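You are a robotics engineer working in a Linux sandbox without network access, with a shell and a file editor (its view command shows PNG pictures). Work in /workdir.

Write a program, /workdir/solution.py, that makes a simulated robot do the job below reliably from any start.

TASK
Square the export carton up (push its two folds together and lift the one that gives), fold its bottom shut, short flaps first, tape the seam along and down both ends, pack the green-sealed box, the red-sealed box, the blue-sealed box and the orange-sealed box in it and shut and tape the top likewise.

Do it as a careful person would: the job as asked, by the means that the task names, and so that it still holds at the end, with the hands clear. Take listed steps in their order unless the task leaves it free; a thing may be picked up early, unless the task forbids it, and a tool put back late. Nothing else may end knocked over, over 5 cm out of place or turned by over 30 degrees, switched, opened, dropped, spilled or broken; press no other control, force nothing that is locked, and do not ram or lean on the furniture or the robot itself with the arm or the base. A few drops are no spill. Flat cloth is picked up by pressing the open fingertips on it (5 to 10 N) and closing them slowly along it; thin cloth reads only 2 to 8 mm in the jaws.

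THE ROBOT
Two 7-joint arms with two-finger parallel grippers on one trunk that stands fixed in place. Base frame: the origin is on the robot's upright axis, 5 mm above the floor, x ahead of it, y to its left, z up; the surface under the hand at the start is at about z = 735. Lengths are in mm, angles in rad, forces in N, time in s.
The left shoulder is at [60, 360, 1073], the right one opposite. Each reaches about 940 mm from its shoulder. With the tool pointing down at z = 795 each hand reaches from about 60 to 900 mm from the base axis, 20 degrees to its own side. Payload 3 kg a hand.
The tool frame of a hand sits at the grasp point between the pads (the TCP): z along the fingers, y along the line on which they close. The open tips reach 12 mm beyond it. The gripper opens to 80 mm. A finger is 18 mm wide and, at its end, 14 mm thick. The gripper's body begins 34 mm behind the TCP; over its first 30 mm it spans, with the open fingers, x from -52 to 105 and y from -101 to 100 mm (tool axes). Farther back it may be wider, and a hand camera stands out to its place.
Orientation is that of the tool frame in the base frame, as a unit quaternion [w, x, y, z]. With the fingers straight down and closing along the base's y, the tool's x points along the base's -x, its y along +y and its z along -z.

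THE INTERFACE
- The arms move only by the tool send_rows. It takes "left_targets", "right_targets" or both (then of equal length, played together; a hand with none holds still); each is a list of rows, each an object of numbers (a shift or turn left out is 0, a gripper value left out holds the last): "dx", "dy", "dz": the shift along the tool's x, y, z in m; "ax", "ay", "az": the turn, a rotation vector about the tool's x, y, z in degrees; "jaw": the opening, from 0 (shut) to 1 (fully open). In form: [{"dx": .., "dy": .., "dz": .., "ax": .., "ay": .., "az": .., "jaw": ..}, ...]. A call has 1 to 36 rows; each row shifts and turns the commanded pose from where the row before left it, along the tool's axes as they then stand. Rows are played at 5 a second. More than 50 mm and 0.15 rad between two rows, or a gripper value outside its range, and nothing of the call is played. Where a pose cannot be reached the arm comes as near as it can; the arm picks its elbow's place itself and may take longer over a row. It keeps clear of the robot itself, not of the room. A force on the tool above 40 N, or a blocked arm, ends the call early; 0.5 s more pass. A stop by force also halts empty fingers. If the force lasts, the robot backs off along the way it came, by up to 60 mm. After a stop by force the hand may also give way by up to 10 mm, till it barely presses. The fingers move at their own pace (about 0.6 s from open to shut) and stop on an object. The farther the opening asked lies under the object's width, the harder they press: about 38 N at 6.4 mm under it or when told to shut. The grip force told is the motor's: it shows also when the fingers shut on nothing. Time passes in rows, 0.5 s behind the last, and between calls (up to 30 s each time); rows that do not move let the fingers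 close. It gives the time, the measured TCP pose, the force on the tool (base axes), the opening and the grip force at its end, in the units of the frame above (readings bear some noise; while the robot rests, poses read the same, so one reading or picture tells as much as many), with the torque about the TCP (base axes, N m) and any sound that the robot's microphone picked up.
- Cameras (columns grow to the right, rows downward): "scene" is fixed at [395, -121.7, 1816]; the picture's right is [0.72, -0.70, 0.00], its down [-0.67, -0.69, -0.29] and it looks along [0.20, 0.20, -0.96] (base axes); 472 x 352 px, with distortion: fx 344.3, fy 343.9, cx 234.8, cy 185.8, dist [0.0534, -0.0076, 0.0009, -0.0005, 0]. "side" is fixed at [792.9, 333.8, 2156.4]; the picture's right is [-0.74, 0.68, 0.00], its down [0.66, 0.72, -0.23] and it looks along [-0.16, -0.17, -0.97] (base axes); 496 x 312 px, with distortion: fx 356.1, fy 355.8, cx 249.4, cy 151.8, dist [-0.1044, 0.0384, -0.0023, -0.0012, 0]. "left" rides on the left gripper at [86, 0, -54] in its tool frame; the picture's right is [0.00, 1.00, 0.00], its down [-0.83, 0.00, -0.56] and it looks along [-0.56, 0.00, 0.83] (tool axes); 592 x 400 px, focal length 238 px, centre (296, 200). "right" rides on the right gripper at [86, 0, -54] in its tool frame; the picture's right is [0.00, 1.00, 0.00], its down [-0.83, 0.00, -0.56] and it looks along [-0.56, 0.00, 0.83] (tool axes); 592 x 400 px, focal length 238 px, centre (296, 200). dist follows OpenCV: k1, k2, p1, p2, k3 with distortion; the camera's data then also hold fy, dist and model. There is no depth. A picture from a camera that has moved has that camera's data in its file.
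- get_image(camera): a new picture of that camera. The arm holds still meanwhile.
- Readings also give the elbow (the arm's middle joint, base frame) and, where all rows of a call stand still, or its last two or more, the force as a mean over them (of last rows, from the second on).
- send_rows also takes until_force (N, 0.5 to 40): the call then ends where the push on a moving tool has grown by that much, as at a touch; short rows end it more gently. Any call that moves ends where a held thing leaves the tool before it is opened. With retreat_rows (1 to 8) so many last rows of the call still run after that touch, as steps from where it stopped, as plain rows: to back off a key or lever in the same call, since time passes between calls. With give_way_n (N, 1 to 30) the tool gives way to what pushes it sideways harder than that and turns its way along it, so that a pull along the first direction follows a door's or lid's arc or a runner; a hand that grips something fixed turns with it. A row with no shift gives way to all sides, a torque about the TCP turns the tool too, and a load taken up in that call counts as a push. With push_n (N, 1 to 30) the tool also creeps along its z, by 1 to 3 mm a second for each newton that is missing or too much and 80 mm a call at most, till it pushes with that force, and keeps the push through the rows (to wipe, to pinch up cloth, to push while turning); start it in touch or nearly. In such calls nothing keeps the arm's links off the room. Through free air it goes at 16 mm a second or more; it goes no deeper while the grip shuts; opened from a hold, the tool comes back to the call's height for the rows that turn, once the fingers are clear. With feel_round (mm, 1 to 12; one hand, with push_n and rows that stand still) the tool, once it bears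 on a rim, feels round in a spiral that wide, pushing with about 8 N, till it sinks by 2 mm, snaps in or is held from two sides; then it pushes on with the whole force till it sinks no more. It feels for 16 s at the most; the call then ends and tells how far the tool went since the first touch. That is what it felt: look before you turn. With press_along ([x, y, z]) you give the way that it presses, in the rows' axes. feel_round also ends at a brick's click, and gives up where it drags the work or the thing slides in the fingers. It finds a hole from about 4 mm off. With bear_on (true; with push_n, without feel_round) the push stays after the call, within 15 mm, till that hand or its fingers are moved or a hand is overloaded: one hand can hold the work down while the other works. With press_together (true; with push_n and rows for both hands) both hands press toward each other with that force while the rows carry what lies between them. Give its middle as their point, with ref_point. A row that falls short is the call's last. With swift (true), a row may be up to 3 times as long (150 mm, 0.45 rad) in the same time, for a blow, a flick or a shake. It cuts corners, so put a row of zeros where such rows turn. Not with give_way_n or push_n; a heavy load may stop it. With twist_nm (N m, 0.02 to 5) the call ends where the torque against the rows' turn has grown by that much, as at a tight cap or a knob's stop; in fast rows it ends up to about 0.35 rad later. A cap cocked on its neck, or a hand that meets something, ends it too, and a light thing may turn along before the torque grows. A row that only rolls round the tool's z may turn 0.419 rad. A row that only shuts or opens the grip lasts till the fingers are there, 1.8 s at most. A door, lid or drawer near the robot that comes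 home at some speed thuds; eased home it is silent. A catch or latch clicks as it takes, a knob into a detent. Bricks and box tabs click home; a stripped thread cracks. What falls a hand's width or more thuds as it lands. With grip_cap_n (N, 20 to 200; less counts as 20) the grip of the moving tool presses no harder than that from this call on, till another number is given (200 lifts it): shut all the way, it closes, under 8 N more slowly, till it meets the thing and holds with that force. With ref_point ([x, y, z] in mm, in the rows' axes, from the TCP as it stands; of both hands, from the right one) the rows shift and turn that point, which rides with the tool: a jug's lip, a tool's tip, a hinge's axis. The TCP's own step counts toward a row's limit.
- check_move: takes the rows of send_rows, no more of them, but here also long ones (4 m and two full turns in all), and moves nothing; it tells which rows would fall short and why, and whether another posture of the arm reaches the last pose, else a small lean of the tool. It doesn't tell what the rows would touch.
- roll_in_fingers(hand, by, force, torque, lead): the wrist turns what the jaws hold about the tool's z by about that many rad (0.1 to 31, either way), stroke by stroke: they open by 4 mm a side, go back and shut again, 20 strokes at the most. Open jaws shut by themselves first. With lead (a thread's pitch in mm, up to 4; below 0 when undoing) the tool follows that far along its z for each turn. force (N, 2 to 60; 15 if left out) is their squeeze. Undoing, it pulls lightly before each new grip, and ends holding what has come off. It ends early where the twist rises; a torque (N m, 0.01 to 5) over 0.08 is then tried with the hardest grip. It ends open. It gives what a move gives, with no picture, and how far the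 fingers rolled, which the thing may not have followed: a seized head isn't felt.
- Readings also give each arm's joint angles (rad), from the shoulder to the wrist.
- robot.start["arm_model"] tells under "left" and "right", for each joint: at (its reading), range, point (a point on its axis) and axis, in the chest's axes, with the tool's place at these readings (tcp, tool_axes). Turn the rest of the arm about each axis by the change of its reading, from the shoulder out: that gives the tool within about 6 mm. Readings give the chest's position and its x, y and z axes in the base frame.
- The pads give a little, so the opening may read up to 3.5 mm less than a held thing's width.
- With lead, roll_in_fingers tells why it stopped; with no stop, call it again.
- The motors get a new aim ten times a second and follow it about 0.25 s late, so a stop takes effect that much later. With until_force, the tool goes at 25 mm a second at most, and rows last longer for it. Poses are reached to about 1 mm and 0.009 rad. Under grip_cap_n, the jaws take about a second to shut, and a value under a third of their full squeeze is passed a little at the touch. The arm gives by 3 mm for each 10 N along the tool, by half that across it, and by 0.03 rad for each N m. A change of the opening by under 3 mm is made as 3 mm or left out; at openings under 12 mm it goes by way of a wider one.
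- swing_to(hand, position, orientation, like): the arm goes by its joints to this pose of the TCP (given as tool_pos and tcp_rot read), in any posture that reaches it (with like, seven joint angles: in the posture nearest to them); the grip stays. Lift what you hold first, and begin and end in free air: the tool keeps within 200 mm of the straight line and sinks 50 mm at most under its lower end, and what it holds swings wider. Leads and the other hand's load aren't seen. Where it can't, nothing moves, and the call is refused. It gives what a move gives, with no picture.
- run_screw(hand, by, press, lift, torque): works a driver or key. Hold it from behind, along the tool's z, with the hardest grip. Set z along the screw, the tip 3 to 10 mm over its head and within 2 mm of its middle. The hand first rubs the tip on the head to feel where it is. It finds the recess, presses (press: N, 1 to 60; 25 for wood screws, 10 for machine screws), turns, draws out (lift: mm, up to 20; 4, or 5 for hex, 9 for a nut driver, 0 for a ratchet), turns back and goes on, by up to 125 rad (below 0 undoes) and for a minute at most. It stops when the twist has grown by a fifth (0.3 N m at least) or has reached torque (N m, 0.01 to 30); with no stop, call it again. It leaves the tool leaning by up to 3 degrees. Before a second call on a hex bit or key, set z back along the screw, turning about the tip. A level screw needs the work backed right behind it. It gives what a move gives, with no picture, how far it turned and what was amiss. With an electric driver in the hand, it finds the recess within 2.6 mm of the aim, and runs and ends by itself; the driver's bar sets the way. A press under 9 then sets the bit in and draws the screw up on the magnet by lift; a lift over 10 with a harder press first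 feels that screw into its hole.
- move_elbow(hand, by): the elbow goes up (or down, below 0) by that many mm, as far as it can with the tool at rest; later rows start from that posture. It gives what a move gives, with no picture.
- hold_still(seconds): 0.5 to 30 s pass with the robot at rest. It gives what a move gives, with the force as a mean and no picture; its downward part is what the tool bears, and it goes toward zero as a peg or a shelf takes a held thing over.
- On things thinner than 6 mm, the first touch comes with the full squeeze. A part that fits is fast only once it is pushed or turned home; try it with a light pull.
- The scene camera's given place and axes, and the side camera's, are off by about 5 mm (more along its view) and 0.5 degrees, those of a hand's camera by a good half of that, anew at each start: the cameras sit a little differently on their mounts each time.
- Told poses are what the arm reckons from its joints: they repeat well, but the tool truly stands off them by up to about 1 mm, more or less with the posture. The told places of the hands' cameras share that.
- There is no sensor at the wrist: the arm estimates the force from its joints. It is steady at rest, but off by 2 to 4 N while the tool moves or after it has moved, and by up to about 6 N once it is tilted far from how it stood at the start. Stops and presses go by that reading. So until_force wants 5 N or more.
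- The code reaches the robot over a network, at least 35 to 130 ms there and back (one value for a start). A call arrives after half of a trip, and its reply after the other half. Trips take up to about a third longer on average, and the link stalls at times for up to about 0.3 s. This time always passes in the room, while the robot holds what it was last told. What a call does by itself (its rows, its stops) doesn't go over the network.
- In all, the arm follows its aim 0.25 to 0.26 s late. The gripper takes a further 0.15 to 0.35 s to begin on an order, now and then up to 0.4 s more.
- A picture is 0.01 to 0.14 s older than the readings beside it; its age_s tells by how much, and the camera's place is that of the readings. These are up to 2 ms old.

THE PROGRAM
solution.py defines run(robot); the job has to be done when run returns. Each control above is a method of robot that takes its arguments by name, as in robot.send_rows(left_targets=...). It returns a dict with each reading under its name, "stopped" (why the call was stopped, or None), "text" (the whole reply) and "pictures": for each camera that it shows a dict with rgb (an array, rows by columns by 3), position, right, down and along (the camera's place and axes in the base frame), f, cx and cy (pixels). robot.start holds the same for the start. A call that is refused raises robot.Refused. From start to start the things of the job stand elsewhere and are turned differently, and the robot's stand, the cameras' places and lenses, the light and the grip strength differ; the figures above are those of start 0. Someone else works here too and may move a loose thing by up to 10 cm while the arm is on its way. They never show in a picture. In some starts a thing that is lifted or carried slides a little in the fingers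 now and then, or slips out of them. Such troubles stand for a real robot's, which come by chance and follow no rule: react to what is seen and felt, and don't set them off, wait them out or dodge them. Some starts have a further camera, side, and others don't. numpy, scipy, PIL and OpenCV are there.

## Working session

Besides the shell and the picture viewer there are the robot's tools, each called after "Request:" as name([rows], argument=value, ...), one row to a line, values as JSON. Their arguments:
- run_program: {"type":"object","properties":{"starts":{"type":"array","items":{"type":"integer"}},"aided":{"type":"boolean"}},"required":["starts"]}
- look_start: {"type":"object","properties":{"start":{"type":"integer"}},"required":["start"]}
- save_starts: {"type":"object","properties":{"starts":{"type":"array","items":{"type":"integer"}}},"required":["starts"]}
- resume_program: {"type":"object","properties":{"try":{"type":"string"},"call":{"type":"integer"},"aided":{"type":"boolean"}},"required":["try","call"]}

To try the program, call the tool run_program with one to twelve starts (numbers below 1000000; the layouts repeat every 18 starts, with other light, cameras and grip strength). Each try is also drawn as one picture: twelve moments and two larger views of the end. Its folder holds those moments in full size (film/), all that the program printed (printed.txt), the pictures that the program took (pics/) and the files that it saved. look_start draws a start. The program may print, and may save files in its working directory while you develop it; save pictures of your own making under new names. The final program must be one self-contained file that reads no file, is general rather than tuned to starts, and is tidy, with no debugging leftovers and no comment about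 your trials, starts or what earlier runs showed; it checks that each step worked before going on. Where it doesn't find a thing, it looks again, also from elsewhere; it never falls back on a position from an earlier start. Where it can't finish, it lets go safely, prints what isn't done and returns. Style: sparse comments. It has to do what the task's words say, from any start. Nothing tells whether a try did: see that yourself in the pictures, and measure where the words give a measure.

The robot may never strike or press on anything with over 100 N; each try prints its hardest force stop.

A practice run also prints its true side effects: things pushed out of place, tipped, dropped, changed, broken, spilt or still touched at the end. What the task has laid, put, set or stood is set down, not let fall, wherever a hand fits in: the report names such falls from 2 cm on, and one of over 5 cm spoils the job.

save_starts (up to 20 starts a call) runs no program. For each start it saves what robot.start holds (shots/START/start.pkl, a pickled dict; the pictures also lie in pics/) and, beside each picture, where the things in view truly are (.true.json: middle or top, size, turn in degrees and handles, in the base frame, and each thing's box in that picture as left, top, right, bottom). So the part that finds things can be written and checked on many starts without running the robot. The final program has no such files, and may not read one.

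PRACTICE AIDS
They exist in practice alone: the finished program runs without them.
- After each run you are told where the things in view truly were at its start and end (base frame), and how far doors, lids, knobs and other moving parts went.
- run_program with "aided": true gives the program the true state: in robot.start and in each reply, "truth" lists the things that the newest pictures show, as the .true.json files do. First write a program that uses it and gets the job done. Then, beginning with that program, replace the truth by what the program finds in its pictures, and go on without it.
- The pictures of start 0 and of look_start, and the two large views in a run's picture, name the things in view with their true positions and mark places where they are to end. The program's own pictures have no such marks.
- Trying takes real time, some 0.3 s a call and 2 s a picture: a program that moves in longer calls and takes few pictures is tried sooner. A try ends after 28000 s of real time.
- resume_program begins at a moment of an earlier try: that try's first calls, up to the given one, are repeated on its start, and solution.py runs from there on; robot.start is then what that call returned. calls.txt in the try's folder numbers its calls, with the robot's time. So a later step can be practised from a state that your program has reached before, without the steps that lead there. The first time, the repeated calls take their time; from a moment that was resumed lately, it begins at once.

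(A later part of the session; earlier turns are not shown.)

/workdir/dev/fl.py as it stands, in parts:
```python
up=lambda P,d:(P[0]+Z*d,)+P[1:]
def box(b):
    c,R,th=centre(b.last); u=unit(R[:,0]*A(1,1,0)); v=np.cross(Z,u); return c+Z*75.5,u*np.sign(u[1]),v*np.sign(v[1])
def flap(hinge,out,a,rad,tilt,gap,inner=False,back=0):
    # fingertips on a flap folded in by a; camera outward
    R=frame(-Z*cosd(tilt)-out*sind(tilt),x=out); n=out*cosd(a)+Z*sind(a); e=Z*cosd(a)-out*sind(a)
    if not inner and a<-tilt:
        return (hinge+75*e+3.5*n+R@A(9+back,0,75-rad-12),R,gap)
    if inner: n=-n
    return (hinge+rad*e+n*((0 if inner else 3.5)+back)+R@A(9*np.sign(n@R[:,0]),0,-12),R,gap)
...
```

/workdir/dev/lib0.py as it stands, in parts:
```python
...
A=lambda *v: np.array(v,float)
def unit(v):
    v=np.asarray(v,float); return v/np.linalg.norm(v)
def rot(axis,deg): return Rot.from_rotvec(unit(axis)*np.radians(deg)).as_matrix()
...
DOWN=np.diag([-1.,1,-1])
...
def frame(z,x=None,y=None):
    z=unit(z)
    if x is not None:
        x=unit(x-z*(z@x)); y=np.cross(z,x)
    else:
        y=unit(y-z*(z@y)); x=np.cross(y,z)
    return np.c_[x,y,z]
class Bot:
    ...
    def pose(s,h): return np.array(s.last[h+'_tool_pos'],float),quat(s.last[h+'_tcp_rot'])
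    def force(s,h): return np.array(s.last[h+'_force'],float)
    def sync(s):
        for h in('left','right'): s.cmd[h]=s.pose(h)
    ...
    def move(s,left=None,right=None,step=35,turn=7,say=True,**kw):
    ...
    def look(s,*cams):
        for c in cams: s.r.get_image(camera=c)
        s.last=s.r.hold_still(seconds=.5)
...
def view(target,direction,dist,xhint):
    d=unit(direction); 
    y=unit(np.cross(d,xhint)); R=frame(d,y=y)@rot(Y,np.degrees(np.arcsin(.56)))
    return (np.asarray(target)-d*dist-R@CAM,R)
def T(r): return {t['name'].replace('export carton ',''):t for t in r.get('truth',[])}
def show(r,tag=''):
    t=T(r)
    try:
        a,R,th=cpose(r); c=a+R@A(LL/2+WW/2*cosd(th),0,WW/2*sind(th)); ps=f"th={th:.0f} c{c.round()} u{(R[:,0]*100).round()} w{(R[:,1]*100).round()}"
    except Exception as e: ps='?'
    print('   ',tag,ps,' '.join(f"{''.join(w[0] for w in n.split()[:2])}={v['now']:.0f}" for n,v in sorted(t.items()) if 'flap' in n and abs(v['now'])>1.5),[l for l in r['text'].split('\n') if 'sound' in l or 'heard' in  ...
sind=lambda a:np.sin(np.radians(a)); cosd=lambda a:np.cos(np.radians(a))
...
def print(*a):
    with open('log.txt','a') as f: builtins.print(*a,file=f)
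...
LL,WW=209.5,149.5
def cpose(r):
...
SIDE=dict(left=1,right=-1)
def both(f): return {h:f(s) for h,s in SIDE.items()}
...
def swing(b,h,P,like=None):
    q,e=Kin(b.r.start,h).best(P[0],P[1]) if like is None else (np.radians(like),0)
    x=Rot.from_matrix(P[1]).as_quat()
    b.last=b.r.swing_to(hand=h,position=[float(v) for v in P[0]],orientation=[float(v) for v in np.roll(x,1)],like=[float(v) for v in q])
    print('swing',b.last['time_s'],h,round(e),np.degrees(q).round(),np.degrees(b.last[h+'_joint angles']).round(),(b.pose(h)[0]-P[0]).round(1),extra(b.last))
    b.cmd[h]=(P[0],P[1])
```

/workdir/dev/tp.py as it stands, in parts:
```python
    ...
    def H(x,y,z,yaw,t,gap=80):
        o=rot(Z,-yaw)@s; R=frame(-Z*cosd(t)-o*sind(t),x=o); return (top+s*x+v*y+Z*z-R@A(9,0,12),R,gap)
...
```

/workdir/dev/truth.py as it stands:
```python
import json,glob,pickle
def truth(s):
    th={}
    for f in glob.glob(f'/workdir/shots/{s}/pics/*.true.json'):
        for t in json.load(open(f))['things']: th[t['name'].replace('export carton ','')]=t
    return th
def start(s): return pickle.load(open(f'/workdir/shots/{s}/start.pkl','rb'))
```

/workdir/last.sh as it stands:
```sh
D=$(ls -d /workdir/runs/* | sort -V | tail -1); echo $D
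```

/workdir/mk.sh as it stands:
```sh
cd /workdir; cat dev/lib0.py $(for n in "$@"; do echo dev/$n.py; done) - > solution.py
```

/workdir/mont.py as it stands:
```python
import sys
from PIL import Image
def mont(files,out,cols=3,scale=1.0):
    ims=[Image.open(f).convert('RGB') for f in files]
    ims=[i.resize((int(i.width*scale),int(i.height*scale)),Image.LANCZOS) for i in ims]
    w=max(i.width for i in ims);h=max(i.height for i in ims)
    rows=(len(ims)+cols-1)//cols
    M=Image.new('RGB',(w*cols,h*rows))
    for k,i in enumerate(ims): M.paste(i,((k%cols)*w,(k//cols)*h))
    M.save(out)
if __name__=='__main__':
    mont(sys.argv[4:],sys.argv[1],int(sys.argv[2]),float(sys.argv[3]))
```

```bash
cd /workdir; cat $(bash last.sh)/log.txt
```

```text
swing 417.1 left 0 [   9.   -4.    0.  126.   18.   64. -114.] [   5.   -3.    5.  125.   19.   64. -115.] [ 0.1  0.1 -0.3] []
swing 419.5 right 0 [ 41. -13.   1. 141.  11.  37. -32.] [ 40. -13.   1. 141.  12.  37. -32.] [-0.4  0.4 -0.3] []
t 422.0 l e[ 0  0 -1] F[1 1 1] w59.9 | r e[0 0 0] F[0 1 1] w59.9 
    -30 th=90 c[488. 106. 816.] u[-91.  43.  -0.] w[ -0.   0. 100.] bb=90 bt=-28 fb=90 ft=-27 lb=90 rb=90 
    -45 th=90 c[488. 106. 816.] u[-91.  43.  -0.] w[ -0.   0. 100.] bb=90 bt=-43 fb=90 ft=-42 lb=90 rb=90 
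    -60 th=90 c[488. 106. 816.] u[-91.  43.  -0.] w[ -0.   0. 100.] bb=90 bt=-59 fb=90 ft=-58 lb=90 rb=90 
t 428.6 l e[ 0 -1  2] F[ 1 -1  6] w59.9 | r e[0 1 2] F[-2  3  6] w59.9 
    -75 th=90 c[488. 106. 816.] u[-91.  43.  -0.] w[ -0.   0. 100.] bb=90 bt=-75 fb=90 ft=-73 lb=90 rb=90 
t 430.0 l e[0 0 2] F[1 0 5] w59.6 | r e[0 0 1] F[ 0 -1  4] w59.9 
    -90 th=90 c[488. 106. 816.] u[-91.  43.  -0.] w[ -0.   0. 100.] bb=90 bt=-90 fb=90 ft=-90 lb=90 rb=90 
     th=90 c[488. 106. 816.] u[-91.  43.  -0.] w[ -0.   0. 100.] bb=90 bt=-91 fb=90 ft=-90 lb=90 rb=90 
t 437.0 l e[ 0 -1  0] F[0 2 1] w59.9 | r e[0 0 0] F[ 0  0 -2] w59.9 
    rest th=90 c[488. 106. 816.] u[-91.  43.  -0.] w[ -0.   0. 100.] bb=90 bt=-51 fb=90 ft=-50 lb=90 rb=90 
t 439.4 l e[-1  0 -1] F[0 1 1] w59.9 | r e[0 1 0] F[0 2 1] w59.9 
t 445.1 r e[0 1 0] F[ 0 -1  1] w45.9 
t 446.5 r e[0 0 0] F[1 1 3] w45.9 
t 448.4 r e[0 0 0] F[0 0 2] w24.1 
t 451.8 r e[0 0 0] F[0 0 0] w24.1 
[0.3, 0.8, 2.0] [-0.2, 0.3, -0.4] {'name': 'green-sealed box', 'centre': [642.0, -141.0, 851.0], 'size': [165.0, 25.0, 126.0], 'yaw': 147.0, 'tilt': 0, 'foot_top_z': [788.0, 915.0]}
t 459.2 r e[1 1 0] F[-2  1  1] w24.1 
t 462.3 r e[1 1 0] F[0 0 0] w24.1 
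     th=90 c[489. 105. 816.] u[-91.  43.  -0.] w[ -0.   0. 100.] bb=90 bt=-51 fb=90 ft=-50 lb=90 
t 464.5 r e[1 0 1] F[0 0 3] w24.1 
     th=90 c[491. 110. 821.] u[-91.  42.  -0.] w[  3.   6. 100.] bb=90 bt=-58 fb=90 ft=-50 lb=90 
t 465.3 r e[1 0 1] F[0 0 3] w24.1 
t 466.2 r e[1 1 4] F[-1 -2  9] w24.1 
     th=90 c[491. 110. 820.] u[-91.  42.  -0.] w[  2.   5. 100.] bb=90 bt=-61 fb=90 ft=-50 lb=90 
t 468.3 r e[1 1 5] F[0 0 3] w29.2 
t 470.7 r e[0 0 0] F[-1  0  0] w28.9 
     th=90 c[489. 106. 816.] u[-91.  42.  -0.] w[ -0.   0. 100.] bb=90 bt=-51 fb=90 ft=-50 lb=90 
       green-sealed box [-4.5 29.4 70.7] 155.0
       red-sealed box [-233.1 -214.5   66.7] 147.0
       blue-sealed box [-227.2 -272.5   66.7] 147.0
       orange-sealed box [-217.3 -329.1   66.7] 147.0
t 475.3 r e[1 0 0] F[-1  1  1] w45.9 
t 476.7 r e[0 0 1] F[0 2 3] w45.9 
t 478.5 r e[0 0 1] F[0 2 3] w24.1 
t 481.9 r e[0 0 1] F[0 0 1] w24.1 
[0.2, 1.7, 2.6] [-0.4, 0.2, 0.7] {'name': 'red-sealed box', 'centre': [609.0, -188.0, 851.0], 'size': [165.0, 25.0, 126.0], 'yaw': 147.0, 'tilt': 0, 'foot_top_z': [788.0, 914.0]}
t 489.4 r e[0 1 0] F[0 1 0] w24.1 
t 492.5 r e[0 1 0] F[-1  1  0] w24.1 
     th=90 c[489. 106. 816.] u[-91.  42.  -0.] w[ -0.   0. 100.] bb=90 bt=-51 fb=90 ft=-50 lb=90 
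t 494.7 r e[0 0 1] F[0 1 4] w24.1 
     th=90 c[489. 106. 816.] u[-91.  42.  -0.] w[ -0.   0. 100.] bb=90 bt=-51 fb=90 ft=-62 lb=90 
t 497.3 r e[0 0 2] F[-2 -2  4] w24.1 
t 498.9 r e[0 1 2] F[-2  1  4] w24.1 
     th=90 c[492. 111. 816.] u[-91.  42.  -0.] w[ -0.   0. 100.] bb=90 bt=-53 fb=90 ft=-50 lb=90 
t 500.3 r e[0 1 2] F[-2  0  5] w28.9 
t 502.7 r e[0 0 1] F[1 0 2] w28.9 
     th=90 c[492. 111. 816.] u[-91.  42.  -0.] w[ -0.   0. 100.] bb=90 bt=-51 fb=90 ft=-50 lb=90 
       green-sealed box [-4.6 52.3 70.7] 155.0
       red-sealed box [-4.9 11.6 70.7] 155.0
       blue-sealed box [-226.5 -273.4   66.7] 147.0
       orange-sealed box [-216.5 -330.    66.7] 147.0
t 507.6 r e[0 1 0] F[1 0 2] w45.9 
t 509.0 r e[0 1 0] F[0 2 4] w45.9 
t 511.0 r e[0 1 0] F[-1  2  3] w24.1 
t 514.4 r e[0 0 0] F[1 1 0] w24.1 
[-0.4, 2.1, 3.3] [1.0, 1.0, 0.4] {'name': 'blue-sealed box', 'centre': [579.0, -238.0, 851.0], 'size': [165.0, 25.0, 126.0], 'yaw': 147.0, 'tilt': 0, 'foot_top_z': [787.0, 914.0]}
t 522.0 r e[0 0 0] F[0 1 0] w24.1 
t 525.1 r e[1 1 0] F[1 1 0] w24.1 
     th=90 c[492. 111. 816.] u[-91.  42.  -0.] w[ -0.   0. 100.] bb=90 bt=-51 fb=90 ft=-50 lb=90 
t 526.9 r e[1 1 1] F[0 2 1] w24.1 
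     th=90 c[492. 111. 816.] u[-91.  42.  -0.] w[ -0.   0. 100.] bb=90 bt=-51 fb=90 ft=-57 lb=90 
t 528.9 r e[0 0 0] F[ 0 -1  0] w24.1 
t 529.9 r e[1 0 0] F[ 1  0 -1] w24.1 
     th=90 c[492. 111. 816.] u[-91.  42.  -0.] w[ -0.   0. 100.] bb=90 bt=-51 fb=90 ft=-50 lb=90 
t 531.3 r e[1 0 0] F[1 0 0] w28.9 
t 533.5 r e[0 0 0] F[ 0  0 -1] w28.9 
     th=90 c[492. 111. 816.] u[-91.  42.  -0.] w[ -0.   0. 100.] bb=90 bt=-51 fb=90 ft=-50 lb=90 
       green-sealed box [-3.7 51.4 70.7] 155.0
       red-sealed box [-4.2 26.3 70.7] 155.0
       blue-sealed box [-3.9  0.8 70.7] 155.0
       orange-sealed box [-214.2 -337.1   66.7] 147.0
t 538.6 r e[0 0 0] F[-1  2  2] w45.9 
t 540.0 r e[ 0  0 -1] F[-2  0  2] w45.9 
t 542.0 r e[ 0  0 -1] F[-2  0  3] w24.1 
t 545.4 r e[0 0 0] F[-1  0  0] w24.1 
[-1.4, 0.2, 2.5] [-0.9, 0.3, 0.2] {'name': 'orange-sealed box', 'centre': [545.0, -285.0, 851.0], 'size': [165.0, 25.0, 126.0], 'yaw': 147.0, 'tilt': 0, 'foot_top_z': [788.0, 915.0]}
t 553.2 r e[0 0 0] F[0 2 0] w24.1 
t 556.3 r e[ 0  0 -1] F[1 1 0] w24.1 
     th=90 c[492. 111. 816.] u[-91.  42.  -0.] w[ -0.   0. 100.] bb=90 bt=-51 fb=90 ft=-50 lb=90 
t 558.1 r e[1 1 0] F[0 1 2] w24.1 
     th=90 c[492. 111. 816.] u[-91.  42.  -0.] w[ -0.   0. 100.] bb=90 bt=-51 fb=90 ft=-59 lb=90 
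t 558.9 r e[0 0 0] F[0 0 1] w24.1 
t 559.9 r e[1 1 0] F[0 1 1] w24.1 
     th=90 c[492. 111. 816.] u[-91.  42.  -0.] w[ -0.   0. 100.] bb=90 bt=-51 fb=90 ft=-59 lb=90 
t 561.5 r e[1 0 0] F[1 1 2] w29.2 
t 563.7 r e[ 0  0 -1] F[0 1 0] w29.2 
     th=90 c[492. 111. 816.] u[-91.  42.  -0.] w[ -0.   0. 100.] bb=90 bt=-51 fb=90 ft=-50 lb=90 
       green-sealed box [-3.7 51.4 70.7] 155.0
       red-sealed box [-4.2 26.3 70.7] 155.0
       blue-sealed box [-3.9  0.8 70.7] 155.0
       orange-sealed box [ -3.4 -31.4  70.7] 155.0
```

```bash
cd /workdir; tail -1 runs/044_start5/calls.txt; cat > dev/tc.py <<'E'
def shorts2(robot,b):
    top,u,v=box(b)
    F=lambda s,a,back=0: flap(top-3.5*Z+s*u*LL/2,s*u,a,np.interp(a,[30,100],[60,50]),22,60,False,back)
    for h,k in SIDE.items(): swing(b,h,up(F(k,0,40),80))
    b.move(**both(lambda s:[up(F(s,0,15),45),F(s,0,15)]),step=20)
    for a in(20,40,60,80,95,102,106):
        b.move(**both(lambda s:F(s,a)),step=5,say=a>70); show(b.last,a)
    show(robot.hold_still(seconds=28))
    b.move(**both(lambda s:[F(s,70),F(s,45),up(F(s,20),60)]),step=10); show(b.last,'rest')
def longs2(robot,b):
    top,u,v=box(b)
    F=lambda s,a,back=0: flap(top+s*v*WW/2,s*v,a,np.interp(a,[-50,0,30,90],[62,52,52,42]),np.interp(a,[-15,0,40,90],[0,5,18,25]),60,False,back)
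    R=frame(-Z*cosd(20)-v*sind(20),x=v); H=lambda z:(top+v*40+Z*z-R@A(9,0,12),R,80)
    b.move(left=H(110),right=up(F(-1,-55,15),90))
    b.move(left=H(45),right=F(-1,-55,15),step=20); b.move(left=H(-2),step=5); show(b.last,'held')
    for a in(-40,-20,0,20,45,55):
        b.move(right=F(-1,a),step=5); show(b.last,a)
    b.move(left=[H(70),up(F(1,-55,15),50),F(1,-55,15)],step=15); show(b.last)
    for a in(-40,-20,0,20,45,55):
        b.move(left=F(1,a),step=5); show(b.last,a)
    for a in(70,90):
        b.move(**both(lambda s:F(s,a)),step=5); show(b.last,a)
    show(robot.hold_still(seconds=25))
    b.move(**both(lambda s:[F(s,60),F(s,30),up(F(s,30),50)]),step=10); show(b.last,'rest')
E
bash mk.sh fl tp tc <<'E'
def main(robot,b):
    z0=739.3
    top,u,v=box(b)
    b.move(right=(top+Z*160-v*140,None))
    shorts2(robot,b); longs2(robot,b)
    b.look('left','right')
E
```

```text
243 564.9 s hold_still
```

Request:
resume_program(try="044_start5", call=243, aided=true)

```text
start 5: the program ran to its end; ended at 684 s after 36 calls; force stops 0; side effects: none; picture: runs/045_start5/film.png
truly, at the start (base frame, mm): green-sealed box middle [642.0, -141.0, 806.0], turned 147.0 degrees; export carton inside top [571.0, 281.0, 817.0], turned -101.0 degrees; red-sealed box middle [608.0, -188.0, 806.0], turned 147.0 degrees; blue-sealed box middle [578.0, -238.0, 806.0], turned 147.0 degrees; orange-sealed box middle [545.0, -285.0, 806.0], turned 147.0 degrees; export carton left wall middle [645.0, 298.0, 747.0], turned to 2.0 degrees (shut 90.0, open 0.0); export carton left bottom flap middle [537.0, 318.0, 747.0], turned to 0.0 degrees (shut 90.0, open 0.0); ribbed foam stand middle [594.0, -214.0, 756.0], turned 147.0 degrees; export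 carton front bottom flap middle [528.0, 289.0, 741.0], turned to 0.0 degrees (shut 90.0, open 0.0); export carton back wall middle [612.0, 121.0, 750.0], turned to 178.0 degrees (shut 90.0, open 0.0); export carton left top flap middle [753.0, 278.0, 747.0], turned to 0.0 degrees (shut 90.0, open 0.0); export carton back bottom flap middle [500.0, 142.0, 750.0], turned to 0.0 degrees (shut 90.0, open 0.0); export carton front top flap middle [752.0, 248.0, 741.0], turned to 0.0 degrees (shut 90.0, open 0.0); export carton right wall middle [607.0, 92.0, 743.0], turned to 2.0 degrees (shut 90.0, open 0.0); export carton right bottom flap middle [499.0, 112.0, 743.0], turned to -0.0 degrees (shut 90.0, open 0.0); export carton back top flap middle [724.0, 101.0, 750.0], turned to 0.0 degrees (shut 90.0, open 0.0)
truly, at the end (base frame, mm): export carton middle [458.0, 37.0, 816.0], turned 155.0 degrees; green-sealed box middle [516.0, 152.0, 809.0], turned 154.0 degrees; red-sealed box middle [506.0, 129.0, 809.0], turned 154.0 degrees; blue-sealed box middle [495.0, 106.0, 809.0], turned 155.0 degrees; orange-sealed box middle [481.0, 76.0, 809.0], turned 155.0 degrees; export carton front top flap middle [470.0, 63.0, 918.0], turned to 47.3 degrees (shut 90.0, open 0.0); export carton back top flap middle [510.0, 151.0, 918.0], turned to 47.9 degrees (shut 90.0, open 0.0); export carton left top flap middle [552.0, 78.0, 890.0], turned to 86.8 degrees (shut 90.0, open 0.0); export carton right top flap middle [428.0, 136.0, 890.0], turned to 86.9 degrees (shut 90.0, open 0.0); export carton back wall middle [522.0, 177.0, 816.0], turned to 90.2 degrees (shut 90.0, open 0.0); export carton left wall middle [587.0, 62.0, 816.0], turned to 89.8 degrees (shut 90.0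, open 0.0); export carton right wall middle [393.0, 152.0, 816.0], turned to 89.8 degrees (shut 90.0, open 0.0); ribbed foam stand middle [594.0, -214.0, 756.0], turned 147.0 degrees
truly, parts that move: export carton left wall turns from 90 (shut) to 0 (open) degrees: 2 at the start, 2 to 89.8 on the way, 89.8 at the end; export carton left bottom flap turns from 90 (shut) to 0 (open) degrees: 0 at the start, 0 to 89.9 on the way, 89.7 at the end; export carton front bottom flap turns from 90 (shut) to 0 (open) degrees: 0 at the start, 0 to 90.2 on the way, 90 at the end; export carton back wall turns from 90 (shut) to 0 (open) degrees: 178 at the start, 90.2 to 178 on the way, 90.2 at the end; export carton left top flap turns from 90 (shut) to 0 (open) degrees: 0 at the start, 0 to 100.5 on the way, 86.8 at the end; export carton back bottom flap turns from 90 (shut) to 0 (open) degrees: 0 at the start, 0 to 90.2 on the way, 90 at the end; export carton front top flap turns from 90 (shut) to 0 (open) degrees: 0 at the start, -90.2 to 85.6 on the way, 47.3 at the end; export carton right wall turns from 90 (shut) to 0 (open) degrees: 2 at the start, 2 to 89.8 on the way, 89.8 at the end
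```

```bash
cd /workdir; cat $(bash last.sh)/log.txt; tail -1 $(bash last.sh)/calls.txt
```

```text
t 566.3 r e[0 0 0] F[0 1 1] w29.2 
swing 570.5 left 0 [ 31. -49.   2. 173.  -3.  34.  10.] [ 31. -49.   3. 173.  -2.  34.  10.] [-0.2  0.  -0.2] []
swing 575.9 right 0 [  27.   41.    5.   63.   15.   89. -126.] [  27.   41.    5.   63.   15.   89. -126.] [0.  0.6 0.1] []
t 577.7 l e[0 0 0] F[0 0 2] w59.9 | r e[0 0 0] F[-2  1  3] w59.9 
    20 th=90 c[492. 111. 816.] u[-91.  42.   0.] w[ -0.  -0. 100.] bb=90 bt=-51 ft=-50 lb=90 lt=18 rb=90 rt=20 
    40 th=90 c[492. 111. 816.] u[-91.  42.   0.] w[ -0.  -0. 100.] bb=90 bt=-51 ft=-50 lb=90 lt=37 rb=90 rt=40 
    60 th=90 c[492. 111. 816.] u[-91.  42.   0.] w[ -0.  -0. 100.] bb=90 bt=-51 ft=-50 lb=90 lt=56 rb=90 rt=58 
t 584.6 l e[-1  0  0] F[-3  3  4] w59.9 | r e[1 0 1] F[ 2 -1  4] w59.9 
    80 th=90 c[491. 111. 816.] u[-91.  42.  -0.] w[  0.   0. 100.] bt=-51 fb=90 ft=-50 lb=90 lt=76 rb=90 rt=78 
t 585.8 l e[ 1 -1  2] F[1 0 4] w59.9 | r e[-1  1  1] F[-2  2  6] w59.9 
    95 th=90 c[491. 111. 816.] u[-91.  42.  -0.] w[  0.   0. 100.] bt=-51 fb=90 ft=-50 lb=90 lt=91 rb=90 rt=91 
t 586.8 l e[ 0 -1  1] F[1 0 4] w59.9 | r e[-2  1  1] F[-3  2  5] w60.3 
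    102 th=90 c[491. 111. 816.] u[-91.  42.  -0.] w[  0.   0. 100.] bt=-51 fb=90 ft=-50 lb=90 lt=98 rb=90 rt=98 
t 587.6 l e[ 0 -1  3] F[2 0 7] w59.9 | r e[-2  1  2] F[-5  2  7] w60.3 
    106 th=90 c[492. 111. 816.] u[-91.  42.  -0.] w[ -0.  -0. 100.] bb=90 bt=-51 ft=-50 lb=90 lt=100 rb=90 rt=100 
     th=90 c[492. 111. 816.] u[-91.  42.  -0.] w[ -0.  -0. 100.] bb=90 bt=-51 ft=-50 lb=90 lt=100 rb=90 rt=100 
t 620.0 l e[ 0  0 -1] F[2 0 0] w59.9 | r e[0 0 0] F[-2  1  2] w59.9 
    rest th=90 c[492. 111. 816.] u[-91.  42.  -0.] w[ -0.  -0. 100.] bb=90 bt=-51 ft=-50 lb=90 lt=60 rb=90 rt=60 
t 623.5 l e[ 0  0 -1] F[1 2 0] w79.9 | r e[ 0  0 -1] F[-1  1  0] w59.9 
t 625.1 l e[-1  0 -1] F[-1  1  2] w79.9 | r e[0 0 0] F[0 0 2] w59.9 
t 627.7 l e[2 2 2] F[3 4 6] w79.9 
    held th=90 c[490. 108. 816.] u[-91.  43.  -0.] w[ -0.  -0. 100.] bb=90 bt=-59 ft=-50 lb=90 lt=88 rb=90 rt=89 
t 629.7 r e[ 0 -2  2] F[-3 -5  8] w59.9 
    -40 th=90 c[490. 108. 816.] u[-91.  43.  -0.] w[ -0.  -0. 100.] bb=90 bt=-60 ft=-36 lb=90 lt=88 rb=90 rt=89 
t 631.3 r e[ 0 -1  4] F[-3 -5 11] w59.9 
    -20 th=90 c[490. 108. 816.] u[-91.  43.  -0.] w[ -0.  -0. 100.] bb=90 bt=-60 ft=-17 lb=90 lt=88 rb=90 rt=89 
t 632.9 r e[ 0  0 -1] F[-1  0  1] w59.9 
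    0 th=90 c[490. 108. 816.] u[-91.  43.  -0.] w[ -0.  -0. 100.] bb=90 bt=-60 ft=5 lb=90 lt=88 rb=90 rt=89 
t 634.3 r e[0 0 0] F[-1 -2  1] w59.9 
    20 th=90 c[490. 108. 816.] u[-91.  43.  -0.] w[ -0.  -0. 100.] bb=90 bt=-60 ft=24 lb=90 lt=88 rb=90 rt=89 
t 636.0 r e[-1 -1  1] F[-5 -2  4] w59.9 
    45 th=90 c[490. 108. 816.] u[-91.  43.  -0.] w[ -0.  -0. 100.] bb=90 bt=-60 ft=46 lb=90 lt=88 rb=90 rt=89 
t 637.0 r e[0 0 2] F[-2 -2  5] w59.9 
    55 th=90 c[490. 108. 816.] u[-91.  43.  -0.] w[ -0.  -0. 100.] bb=90 bt=-60 ft=55 lb=90 lt=88 rb=90 rt=89 
t 641.2 l e[-1  0 -1] F[1 1 2] w59.9 
     th=90 c[490. 107. 816.] u[-91.  43.  -0.] w[  0.   0. 100.] bt=-51 fb=90 ft=56 lb=90 lt=88 rb=90 rt=87 
t 643.3 l e[0 0 0] F[1 2 0] w59.9 
    -40 th=90 c[490. 107. 816.] u[-91.  43.  -0.] w[  0.   0. 100.] bt=-42 fb=90 ft=56 lb=90 lt=88 rb=90 rt=87 
t 644.9 l e[0 1 1] F[0 7 6] w59.9 
    -20 th=90 c[490. 107. 816.] u[-91.  43.  -0.] w[  0.   0. 100.] bt=-24 fb=90 ft=56 lb=90 lt=88 rb=90 rt=87 
t 646.5 l e[0 1 6] F[ 0  6 15] w60.3 
    0 th=90 c[490. 107. 816.] u[-91.  43.  -0.] w[  0.   0. 100.] bt=-5 fb=90 ft=55 lb=90 lt=88 rb=90 rt=87 
t 647.9 l e[0 0 0] F[2 2 2] w59.9 
    20 th=90 c[490. 107. 816.] u[-91.  43.  -0.] w[  0.   0. 100.] bt=16 fb=90 ft=56 lb=90 lt=88 rb=90 rt=87 
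t 649.5 l e[0 0 0] F[3 4 2] w59.9 
    45 th=90 c[490. 107. 816.] u[-91.  43.  -0.] w[ -0.   0. 100.] bb=90 bt=41 fb=90 ft=56 lb=90 lt=88 rt=87 
t 650.5 l e[0 0 1] F[2 2 7] w59.9 
    55 th=90 c[490. 107. 816.] u[-91.  43.  -0.] w[ -0.   0. 100.] bb=90 bt=51 fb=90 ft=56 lb=90 lt=88 rt=87 
t 652.1 l e[0 1 1] F[5 8 2] w59.9 | r e[ 0 -2  1] F[-4 -3  4] w59.9 
    70 th=90 c[490. 107. 816.] u[-91.  42.  -0.] w[ -0.   0. 100.] bb=90 bt=66 fb=90 ft=69 lb=90 lt=88 rt=88 
t 653.6 l e[ 0 -2  2] F[ 1 -1  7] w59.9 | r e[1 1 2] F[1 4 6] w59.9 
    90 th=90 c[490. 107. 816.] u[-91.  42.  -0.] w[ -0.   0. 100.] bb=90 bt=86 fb=90 ft=85 lb=90 lt=89 rt=89 
     th=90 c[490. 107. 816.] u[-91.  42.  -0.] w[ -0.   0. 100.] bb=90 bt=86 fb=90 ft=86 lb=90 lt=89 rt=90 
t 682.2 l e[ 0  0 -1] F[0 1 0] w59.9 | r e[ 0 -1  0] F[1 0 1] w59.9 
    rest th=90 c[490. 107. 816.] u[-91.  42.  -0.] w[ -0.   0. 100.] bb=90 bt=48 fb=90 ft=47 lb=90 lt=87 rt=87 
279 683.5 s hold_still
```

```bash
cd /workdir; python3 - <<'E'
import sys; sys.path.insert(0,'dev')
from truth import *
import numpy as np
for s in range(18):
    t=truth(s); S=start(s)
    print(s,t['inside'].get('size'),[v['size'] for k,v in t.items() if 'sealed' in k][:2],[k for k in t if not any(w in k for w in('flap','wall','sealed','inside'))],np.round(S['left_tool_pos']),np.round(S['right_tool_pos']))
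E
python3 mont.py v/a.png 3 1.1 shots/1/pics/000_scene.png shots/14/pics/000_scene.png shots/0/pics/000_side.png shots/3/pics/000_scene.png shots/11/pics/000_scene.png shots/5/pics/000_scene.png
```

```text
0 [198.0, 138.0] [[165.0, 25.0, 126.0], [165.0, 25.0, 126.0]] ['ribbed foam stand', 'red tape gun'] [ 622.  254. 1036.] [ 606. -298. 1037.]
1 [198.0, 138.0] [[165.0, 25.0, 126.0], [165.0, 25.0, 126.0]] ['ribbed foam stand'] [ 475.  325. 1110.] [ 520. -106. 1098.]
2 [198.0, 138.0] [[165.0, 25.0, 126.0], [165.0, 25.0, 126.0]] ['ribbed foam stand'] [ 605.  246. 1112.] [ 608. -278. 1065.]
3 [198.0, 138.0] [[165.0, 25.0, 126.0], [165.0, 25.0, 126.0]] ['ribbed foam stand', 'red tape gun'] [ 472.  252. 1093.] [ 502. -225. 1126.]
4 [198.0, 138.0] [[165.0, 25.0, 126.0], [165.0, 25.0, 126.0]] ['ribbed foam stand'] [ 568.  151. 1146.] [ 566. -296. 1076.]
5 [198.0, 138.0] [[165.0, 25.0, 126.0], [165.0, 25.0, 126.0]] ['ribbed foam stand'] [ 604.  267. 1095.] [ 524. -228. 1105.]
6 [198.0, 138.0] [[165.0, 25.0, 126.0], [165.0, 25.0, 126.0]] ['red tape gun'] [ 617.  264. 1121.] [ 545. -239. 1112.]
7 [198.0, 138.0] [[165.0, 25.0, 126.0], [165.0, 25.0, 126.0]] ['red tape gun', 'ribbed foam stand'] [ 499.  151. 1056.] [ 520. -387. 1150.]
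8 [198.0, 138.0] [[165.0, 25.0, 126.0], [165.0, 25.0, 126.0]] ['ribbed foam stand'] [ 548.  283. 1090.] [ 656. -225. 1097.]
9 [198.0, 138.0] [[165.0, 25.0, 126.0], [165.0, 25.0, 126.0]] [] [ 559.  207. 1057.] [ 522. -179. 1077.]
10 [198.0, 138.0] [[165.0, 25.0, 126.0], [165.0, 25.0, 126.0]] ['ribbed foam stand'] [ 484.  227. 1145.] [ 544. -207. 1120.]
11 [198.0, 138.0] [[165.0, 25.0, 126.0], [165.0, 25.0, 126.0]] ['ribbed foam stand'] [ 554.  301. 1124.] [ 522. -131. 1098.]
12 [198.0, 138.0] [[165.0, 25.0, 126.0], [165.0, 25.0, 126.0]] [] [ 541.  223. 1124.] [ 351. -662. 1070.]
13 [198.0, 138.0] [[165.0, 25.0, 126.0], [165.0, 25.0, 126.0]] ['ribbed foam stand', 'red tape gun'] [ 569.  281. 1051.] [ 539. -229. 1126.]
14 [198.0, 138.0] [[165.0, 25.0, 126.0], [165.0, 25.0, 126.0]] ['ribbed foam stand', 'carton leaflet'] [ 660.  179. 1079.] [ 625. -296. 1039.]
15 [198.0, 138.0] [[165.0, 25.0, 126.0], [165.0, 25.0, 126.0]] ['ribbed foam stand', 'red tape gun'] [ 639.  284. 1157.] [ 563. -335. 1076.]
16 [198.0, 138.0] [[165.0, 25.0, 126.0], [165.0, 25.0, 126.0]] ['ribbed foam stand'] [ 601.  219. 1079.] [ 541. -215. 1066.]
17 [198.0, 138.0] [[165.0, 25.0, 126.0], [165.0, 25.0, 126.0]] ['ribbed foam stand'] [ 594.  176. 1105.] [ 460. -323. 1044.]
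```

View /workdir/v/a.png

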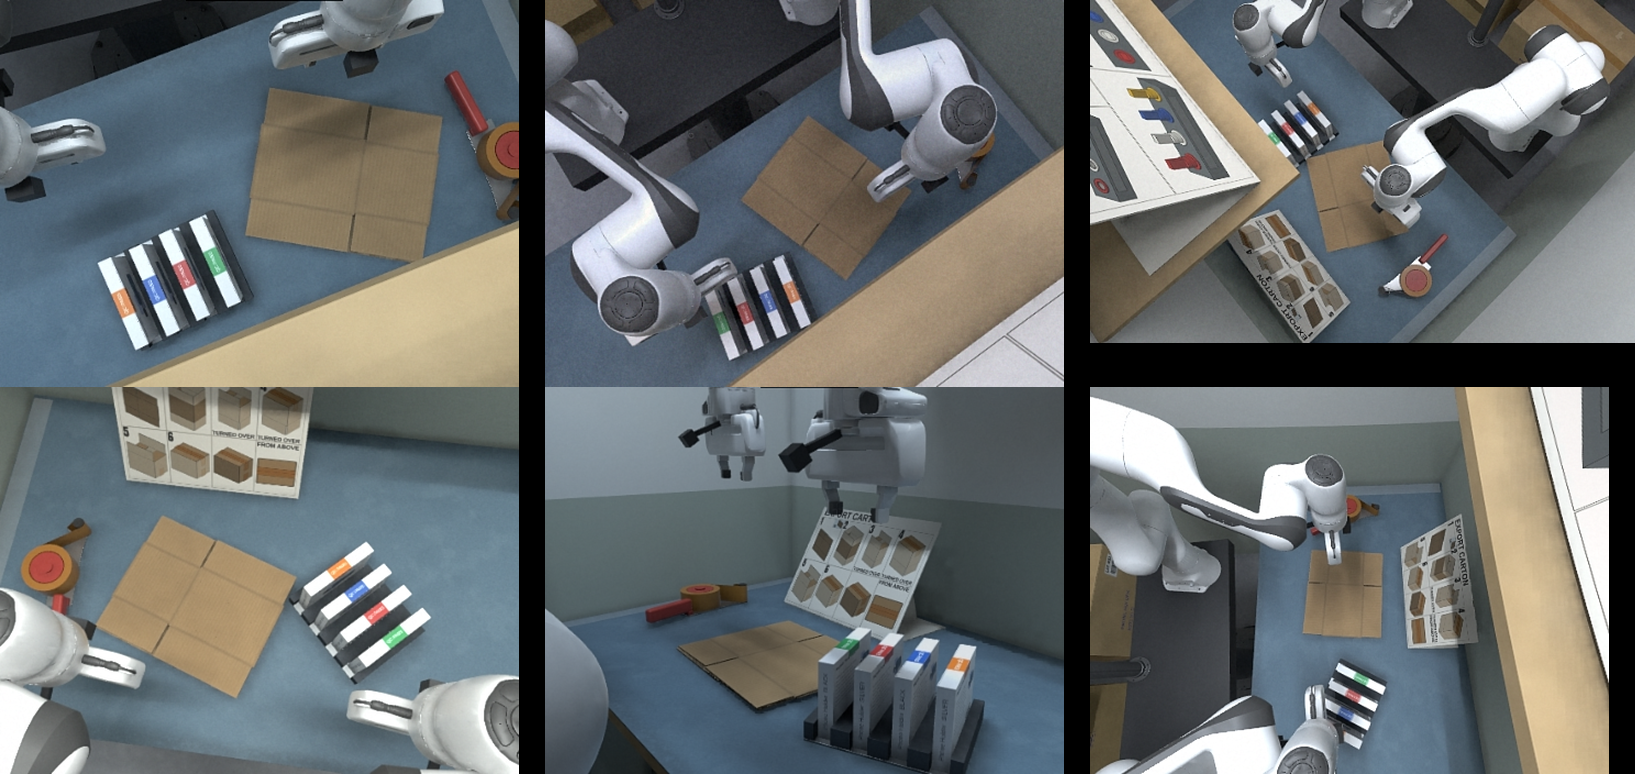

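```bash
cd /workdir; bash mk.sh <<'E'
def main(robot,b):
    D=[]
    def snap(tag,*hs):
        for h in hs:
            r=robot.get_image(camera=h); D.append(dict(tag=tag,hand=h,pic=r['pictures'][h],truth=r.get('truth'),pose=b.pose(h),q=b.last[h+'_joint angles'])); TT.update(T(r))
        pickle.dump(D,open('data.pkl','wb'))
    TT=T(robot.start)
    b.move(**{h:(b.pose(h)[0]*A(1,1,0)+Z*1150,None) for h in SIDE})
    d=A(.14,0,-1); home=both(lambda k:view(A(500,100+200*k,740),d,490,-X))
    b.move(**home); snap('wide','left','right')
    b.move(**both(lambda k:view(A(900,100+200*k,1150),A(1,0,-.1),450,-Z-X))); snap('fwd','left','right')
    b.move(**home)
    t=TT['inside']; a=np.array(TT['front top flap']['pivot']) if 'front top flap' in TT else None
    a,R,th=cpose(dict(truth=list(TT.values()))); c=a+R[:,0]*180; z0=a[2]-1.75
    for h,k in SIDE.items():
        o='left' if k<0 else 'right'
        b.move(**{o:(A(480,100-k*380,1130),DOWN)})
        for yaw,dist,tl in((0,400,-15),(-70*k,340,0),(50*k,400,15)):
            xh=rot(Z,yaw)@-X; dd=-Z+Y*.3*(k<0)-xh*np.tan(np.radians(tl))*(k>0 or tl>0)
            b.move(**{h:view(c,dd,dist,xh)}); snap('carton',h); print(h,yaw,np.degrees(b.last[h+'_joint angles']))
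        b.move(**{h:(A(480,100+k*380,1130),DOWN)})
    g=[v for n,v in TT.items() if 'gun' in n][0]; G0=rot(Z,g['yaw'])
    swing(b,'left',(A(520,380,1100),G0@frame(-Z,x=X)))
    bx=[v for n,v in TT.items() if 'sealed' in n]; m=np.mean([v['centre'] for v in bx],0)+Z*63; e=rot(Z,bx[0]['yaw'])@X; e*=-np.sign(e@unit(m-A(60,-360,m[2])))
    b.move(left=view(g['centre'],G0@A(-.15,0,-1),300,G0@X),right=view(m,-Z-e*.25,250,e)); snap('gun','left'); snap('boxes','right')
    b.move(**both(lambda k:(A(480,100+k*330,1100),None)))
    for h,k in SIDE.items():
        p=c-R[:,0]*70*k; R1=frame(-Z,x=b.cmd[h][1][:,0]); p[2]=z0+45
        b.move(**{h:[(p+Z*200,R1,0),(p,R1)]}); f0=b.force(h)
        b.move(**{h:(p-Z*60,R1)},until_force=8,step=2); r=robot.hold_still(seconds=1)
        print('TOUCH',h,z0,r[h+'_tool_pos'][2]-12-z0,f0,r[h+'_force']); b.sync()
        b.move(**{h:[(p+Z*200,R1),(A(480,100+k*330,1100),None)]})
    snap('end','right')
E
```

```text
(no output)
```

Request:
run_program(starts=[19,32], aided=true)

```text
start 19: the program ran to its end; ended at 14 s after 13 calls; force stops 0; side effects: none; picture: runs/046_start19/film.png
truly, at the start (base frame, mm): green-sealed box middle [706.0, 67.0, 805.0], turned -170.0 degrees; export carton inside top [574.0, 449.0, 816.0], turned -114.0 degrees; red-sealed box middle [715.0, 9.0, 805.0], turned -170.0 degrees; blue-sealed box middle [727.0, -47.0, 805.0], turned -170.0 degrees; orange-sealed box middle [735.0, -105.0, 805.0], turned -170.0 degrees; export carton back bottom flap middle [472.0, 330.0, 749.0], turned to 0.0 degrees (shut 90.0, open 0.0); export carton back wall middle [576.0, 283.0, 749.0], turned to 178.0 degrees (shut 90.0, open 0.0); export carton right wall middle [563.0,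 256.0, 742.0], turned to 2.0 degrees (shut 90.0, open 0.0); export carton front bottom flap middle [533.0, 467.0, 740.0], turned to 0.0 degrees (shut 90.0, open 0.0); export carton right top flap middle [664.0, 211.0, 742.0], turned to -0.0 degrees (shut 90.0, open 0.0); export carton back top flap middle [680.0, 237.0, 749.0], turned to 0.0 degrees (shut 90.0, open 0.0); export carton left bottom flap middle [549.0, 493.0, 746.0], turned to 0.0 degrees (shut 90.0, open 0.0); ribbed foam stand middle [722.0, -19.0, 755.0], turned -170.0 degrees; export carton left wall middle [649.0, 448.0, 746.0], turned to 2.0 degrees (shut 90.0, open 0.0); export carton front top flap middle [741.0, 374.0, 740.0], turned to 0.0 degrees (shut 90.0, open 0.0); export carton left top flap middle [750.0, 403.0, 746.0], turned to 0.0 degrees (shut 90.0, open 0.0)
truly, at the end (base frame, mm): green-sealed box middle [706.0, 67.0, 805.0], turned -170.0 degrees; export carton inside top [574.0, 449.0, 816.0], turned -114.0 degrees; red-sealed box middle [715.0, 9.0, 805.0], turned -170.0 degrees; blue-sealed box middle [727.0, -47.0, 805.0], turned -170.0 degrees; orange-sealed box middle [735.0, -105.0, 805.0], turned -170.0 degrees; export carton back top flap middle [680.0, 237.0, 749.0], turned to 0.0 degrees (shut 90.0, open 0.0); export carton left top flap middle [750.0, 403.0, 746.0], turned to 0.0 degrees (shut 90.0, open 0.0); export carton front top flap middle [741.0, 374.0, 740.0], turned to 0.0 degrees (shut 90.0, open 0.0); export carton back wall middle [576.0, 283.0, 749.0], turned to 178.0 degrees (shut 90.0, open 0.0); export carton left wall middle [649.0, 448.0, 746.0], turned to 2.0 degrees (shut 90.0, open 0.0); export carton right top flap middle [664.0, 211.0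, 742.0], turned to -0.0 degrees (shut 90.0, open 0.0); export carton right wall middle [563.0, 256.0, 742.0], turned to 2.0 degrees (shut 90.0, open 0.0); carton leaflet middle [933.0, 337.0, 870.0], turned -87.0 degrees; export carton left bottom flap middle [549.0, 493.0, 746.0], turned to 0.0 degrees (shut 90.0, open 0.0); export carton back bottom flap middle [472.0, 330.0, 749.0], turned to 0.0 degrees (shut 90.0, open 0.0); export carton front bottom flap middle [533.0, 467.0, 740.0], turned to 0.0 degrees (shut 90.0, open 0.0)
truly, parts that move: export carton back bottom flap turns from 90 (shut) to 0 (open) degrees: 0 at the start, 0 to 0 on the way, 0 at the end; export carton back wall turns from 90 (shut) to 0 (open) degrees: 178 at the start, 178 to 178 on the way, 178 at the end; export carton right wall turns from 90 (shut) to 0 (open) degrees: 2 at the start, 2 to 2 on the way, 2 at the end; export carton front bottom flap turns from 90 (shut) to 0 (open) degrees: 0 at the start, 0 to 0 on the way, 0 at the end; export carton right top flap turns from 90 (shut) to 0 (open) degrees: -0 at the start, -0 to -0 on the way, -0 at the end; export carton back top flap turns from 90 (shut) to 0 (open) degrees: 0 at the start, 0 to 0 on the way, 0 at the end; export carton left bottom flap turns from 90 (shut) to 0 (open) degrees: 0 at the start, 0 to 0 on the way, 0 at the end; export carton left wall turns from 90 (shut) to 0 (open) degrees: 2 at the start, 2 to 2 on the way, 2 at the end

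start 32: the program ran to its end; ended at 14 s after 13 calls; force stops 0; side effects: none; picture: runs/046_start32/film.png
truly, at the start (base frame, mm): green-sealed box middle [693.0, -316.0, 807.0], turned -9.0 degrees; export carton inside top [608.0, 159.0, 818.0], turned -160.0 degrees; red-sealed box middle [705.0, -259.0, 807.0], turned -9.0 degrees; blue-sealed box middle [713.0, -201.0, 807.0], turned -9.0 degrees; orange-sealed box middle [724.0, -144.0, 807.0], turned -9.0 degrees; export carton back bottom flap middle [452.0, 151.0, 751.0], turned to 0.0 degrees (shut 90.0, open 0.0); export carton front bottom flap middle [593.0, 201.0, 742.0], turned to 0.0 degrees (shut 90.0, open 0.0); export carton left bottom flap middle [623.0, 207.0, 748.0], turned to 0.0 degrees (shut 90.0, open 0.0); export carton right bottom flap middle [425.0, 137.0, 744.0], turned to -0.0 degrees (shut 90.0, open 0.0); export carton back wall middle [490.0, 43.0, 751.0], turned to 178.0 degrees (shut 90.0, open 0.0); export carton left wall middle [660.0, 104.0, 748.0], turned to 2.0 degrees (shut 90.0, open 0.0); export carton right wall middle [461.0, 33.0, 744.0], turned to 2.0 degrees (shut 90.0, open 0.0); export carton right top flap middle [498.0, -70.0, 744.0], turned to -0.0 degrees (shut 90.0, open 0.0); export carton back top flap middle [528.0, -64.0, 751.0], turned to 0.0 degrees (shut 90.0, open 0.0); ribbed foam stand middle [708.0, -230.0, 757.0], turned -9.0 degrees; export carton left top flap middle [696.0, 0.0, 748.0], turned to 0.0 degrees (shut 90.0, open 0.0)
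truly, at the end (base frame, mm): green-sealed box middle [693.0, -316.0, 807.0], turned -9.0 degrees; export carton inside top [608.0, 159.0, 818.0], turned -160.0 degrees; red-sealed box middle [705.0, -259.0, 807.0], turned -9.0 degrees; blue-sealed box middle [713.0, -201.0, 807.0], turned -9.0 degrees; orange-sealed box middle [724.0, -144.0, 807.0], turned -9.0 degrees; export carton left wall middle [660.0, 104.0, 748.0], turned to 2.0 degrees (shut 90.0, open 0.0); export carton left bottom flap middle [623.0, 207.0, 748.0], turned to 0.0 degrees (shut 90.0, open 0.0); export carton front bottom flap middle [593.0, 201.0, 742.0], turned to 0.0 degrees (shut 90.0, open 0.0); export carton left top flap middle [696.0, 0.0, 748.0], turned to 0.0 degrees (shut 90.0, open 0.0); export carton front top flap middle [669.0, -14.0, 742.0], turned to 0.0 degrees (shut 90.0, open 0.0); export carton back wall middle [490.0, 43.0, 751.0], turned to 178.0 degrees (shut 90.0, open 0.0); export carton back bottom flap middle [452.0, 151.0, 751.0], turned to 0.0 degrees (shut 90.0, open 0.0); export carton right wall middle [461.0, 33.0, 744.0], turned to 2.0 degrees (shut 90.0, open 0.0); export carton back top flap middle [528.0, -64.0, 751.0], turned to 0.0 degrees (shut 90.0, open 0.0); export carton right bottom flap middle [425.0, 137.0, 744.0], turned to -0.0 degrees (shut 90.0, open 0.0); export carton right top flap middle [498.0, -70.0, 744.0], turned to -0.0 degrees (shut 90.0, open 0.0)
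truly, parts that move: export carton back bottom flap turns from 90 (shut) to 0 (open) degrees: 0 at the start, 0 to 0 on the way, 0 at the end; export carton front bottom flap turns from 90 (shut) to 0 (open) degrees: 0 at the start, 0 to 0 on the way, 0 at the end; export carton left bottom flap turns from 90 (shut) to 0 (open) degrees: 0 at the start, 0 to 0 on the way, 0 at the end; export carton right bottom flap turns from 90 (shut) to 0 (open) degrees: -0 at the start, -0 to -0 on the way, -0 at the end; export carton back wall turns from 90 (shut) to 0 (open) degrees: 178 at the start, 178 to 178 on the way, 178 at the end; export carton left wall turns from 90 (shut) to 0 (open) degrees: 2 at the start, 2 to 2 on the way, 2 at the end; export carton right wall turns from 90 (shut) to 0 (open) degrees: 2 at the start, 2 to 2 on the way, 2 at the end; export carton right top flap turns from 90 (shut) to 0 (open) degrees: -0 at the start, -0 to -0 on the way, -0 at the end
```

```bash
cd /workdir; for d in $(ls -d runs/* | sort -V | tail -2); do echo $d; grep -v '^t [0-9.]* [^a-z]*[lr] e.*w[0-9.]* $' $d/log.txt; done; python3 mont.py v/a.png 4 0.7 $(bash last.sh)/pics/*.png
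```

```text
runs/046_start19
t 13.3 l e[-52 -11  25] F[0 0 1] w79.9  left hand out of reach, approached as far as the arm can: row 7 (row 7: the arm is stretched; short by 25.0 mm and 0.035 rad)
SHORT left [ 673.1  340.5 1052.5] [ 725.4  351.  1027.7] [  1.1  57.7   0.8  31.1   0.7 135.1   2.3]
    HALT th=2 c[607. 352. 745.] u[-41. -91.   0.] w[ 91. -41.  -0.]  
runs/046_start32
t 13.3 l e[-42  49  24] F[ 0 -1  1] w80.1  left hand out of reach, approached as far as the arm can: row 8 (row 8: the arm is stretched; short by 5.0 mm and 0.0 rad)
SHORT left [ 637.   116.8 1053.4] [ 679.2   68.3 1029.7] [ 15.8  58.9   5.   29.8  12.6 132.6  25.1]
    HALT th=2 c[561.  68. 746.] u[-94. -33.  -0.] w[ 33. -94.   0.]  
```

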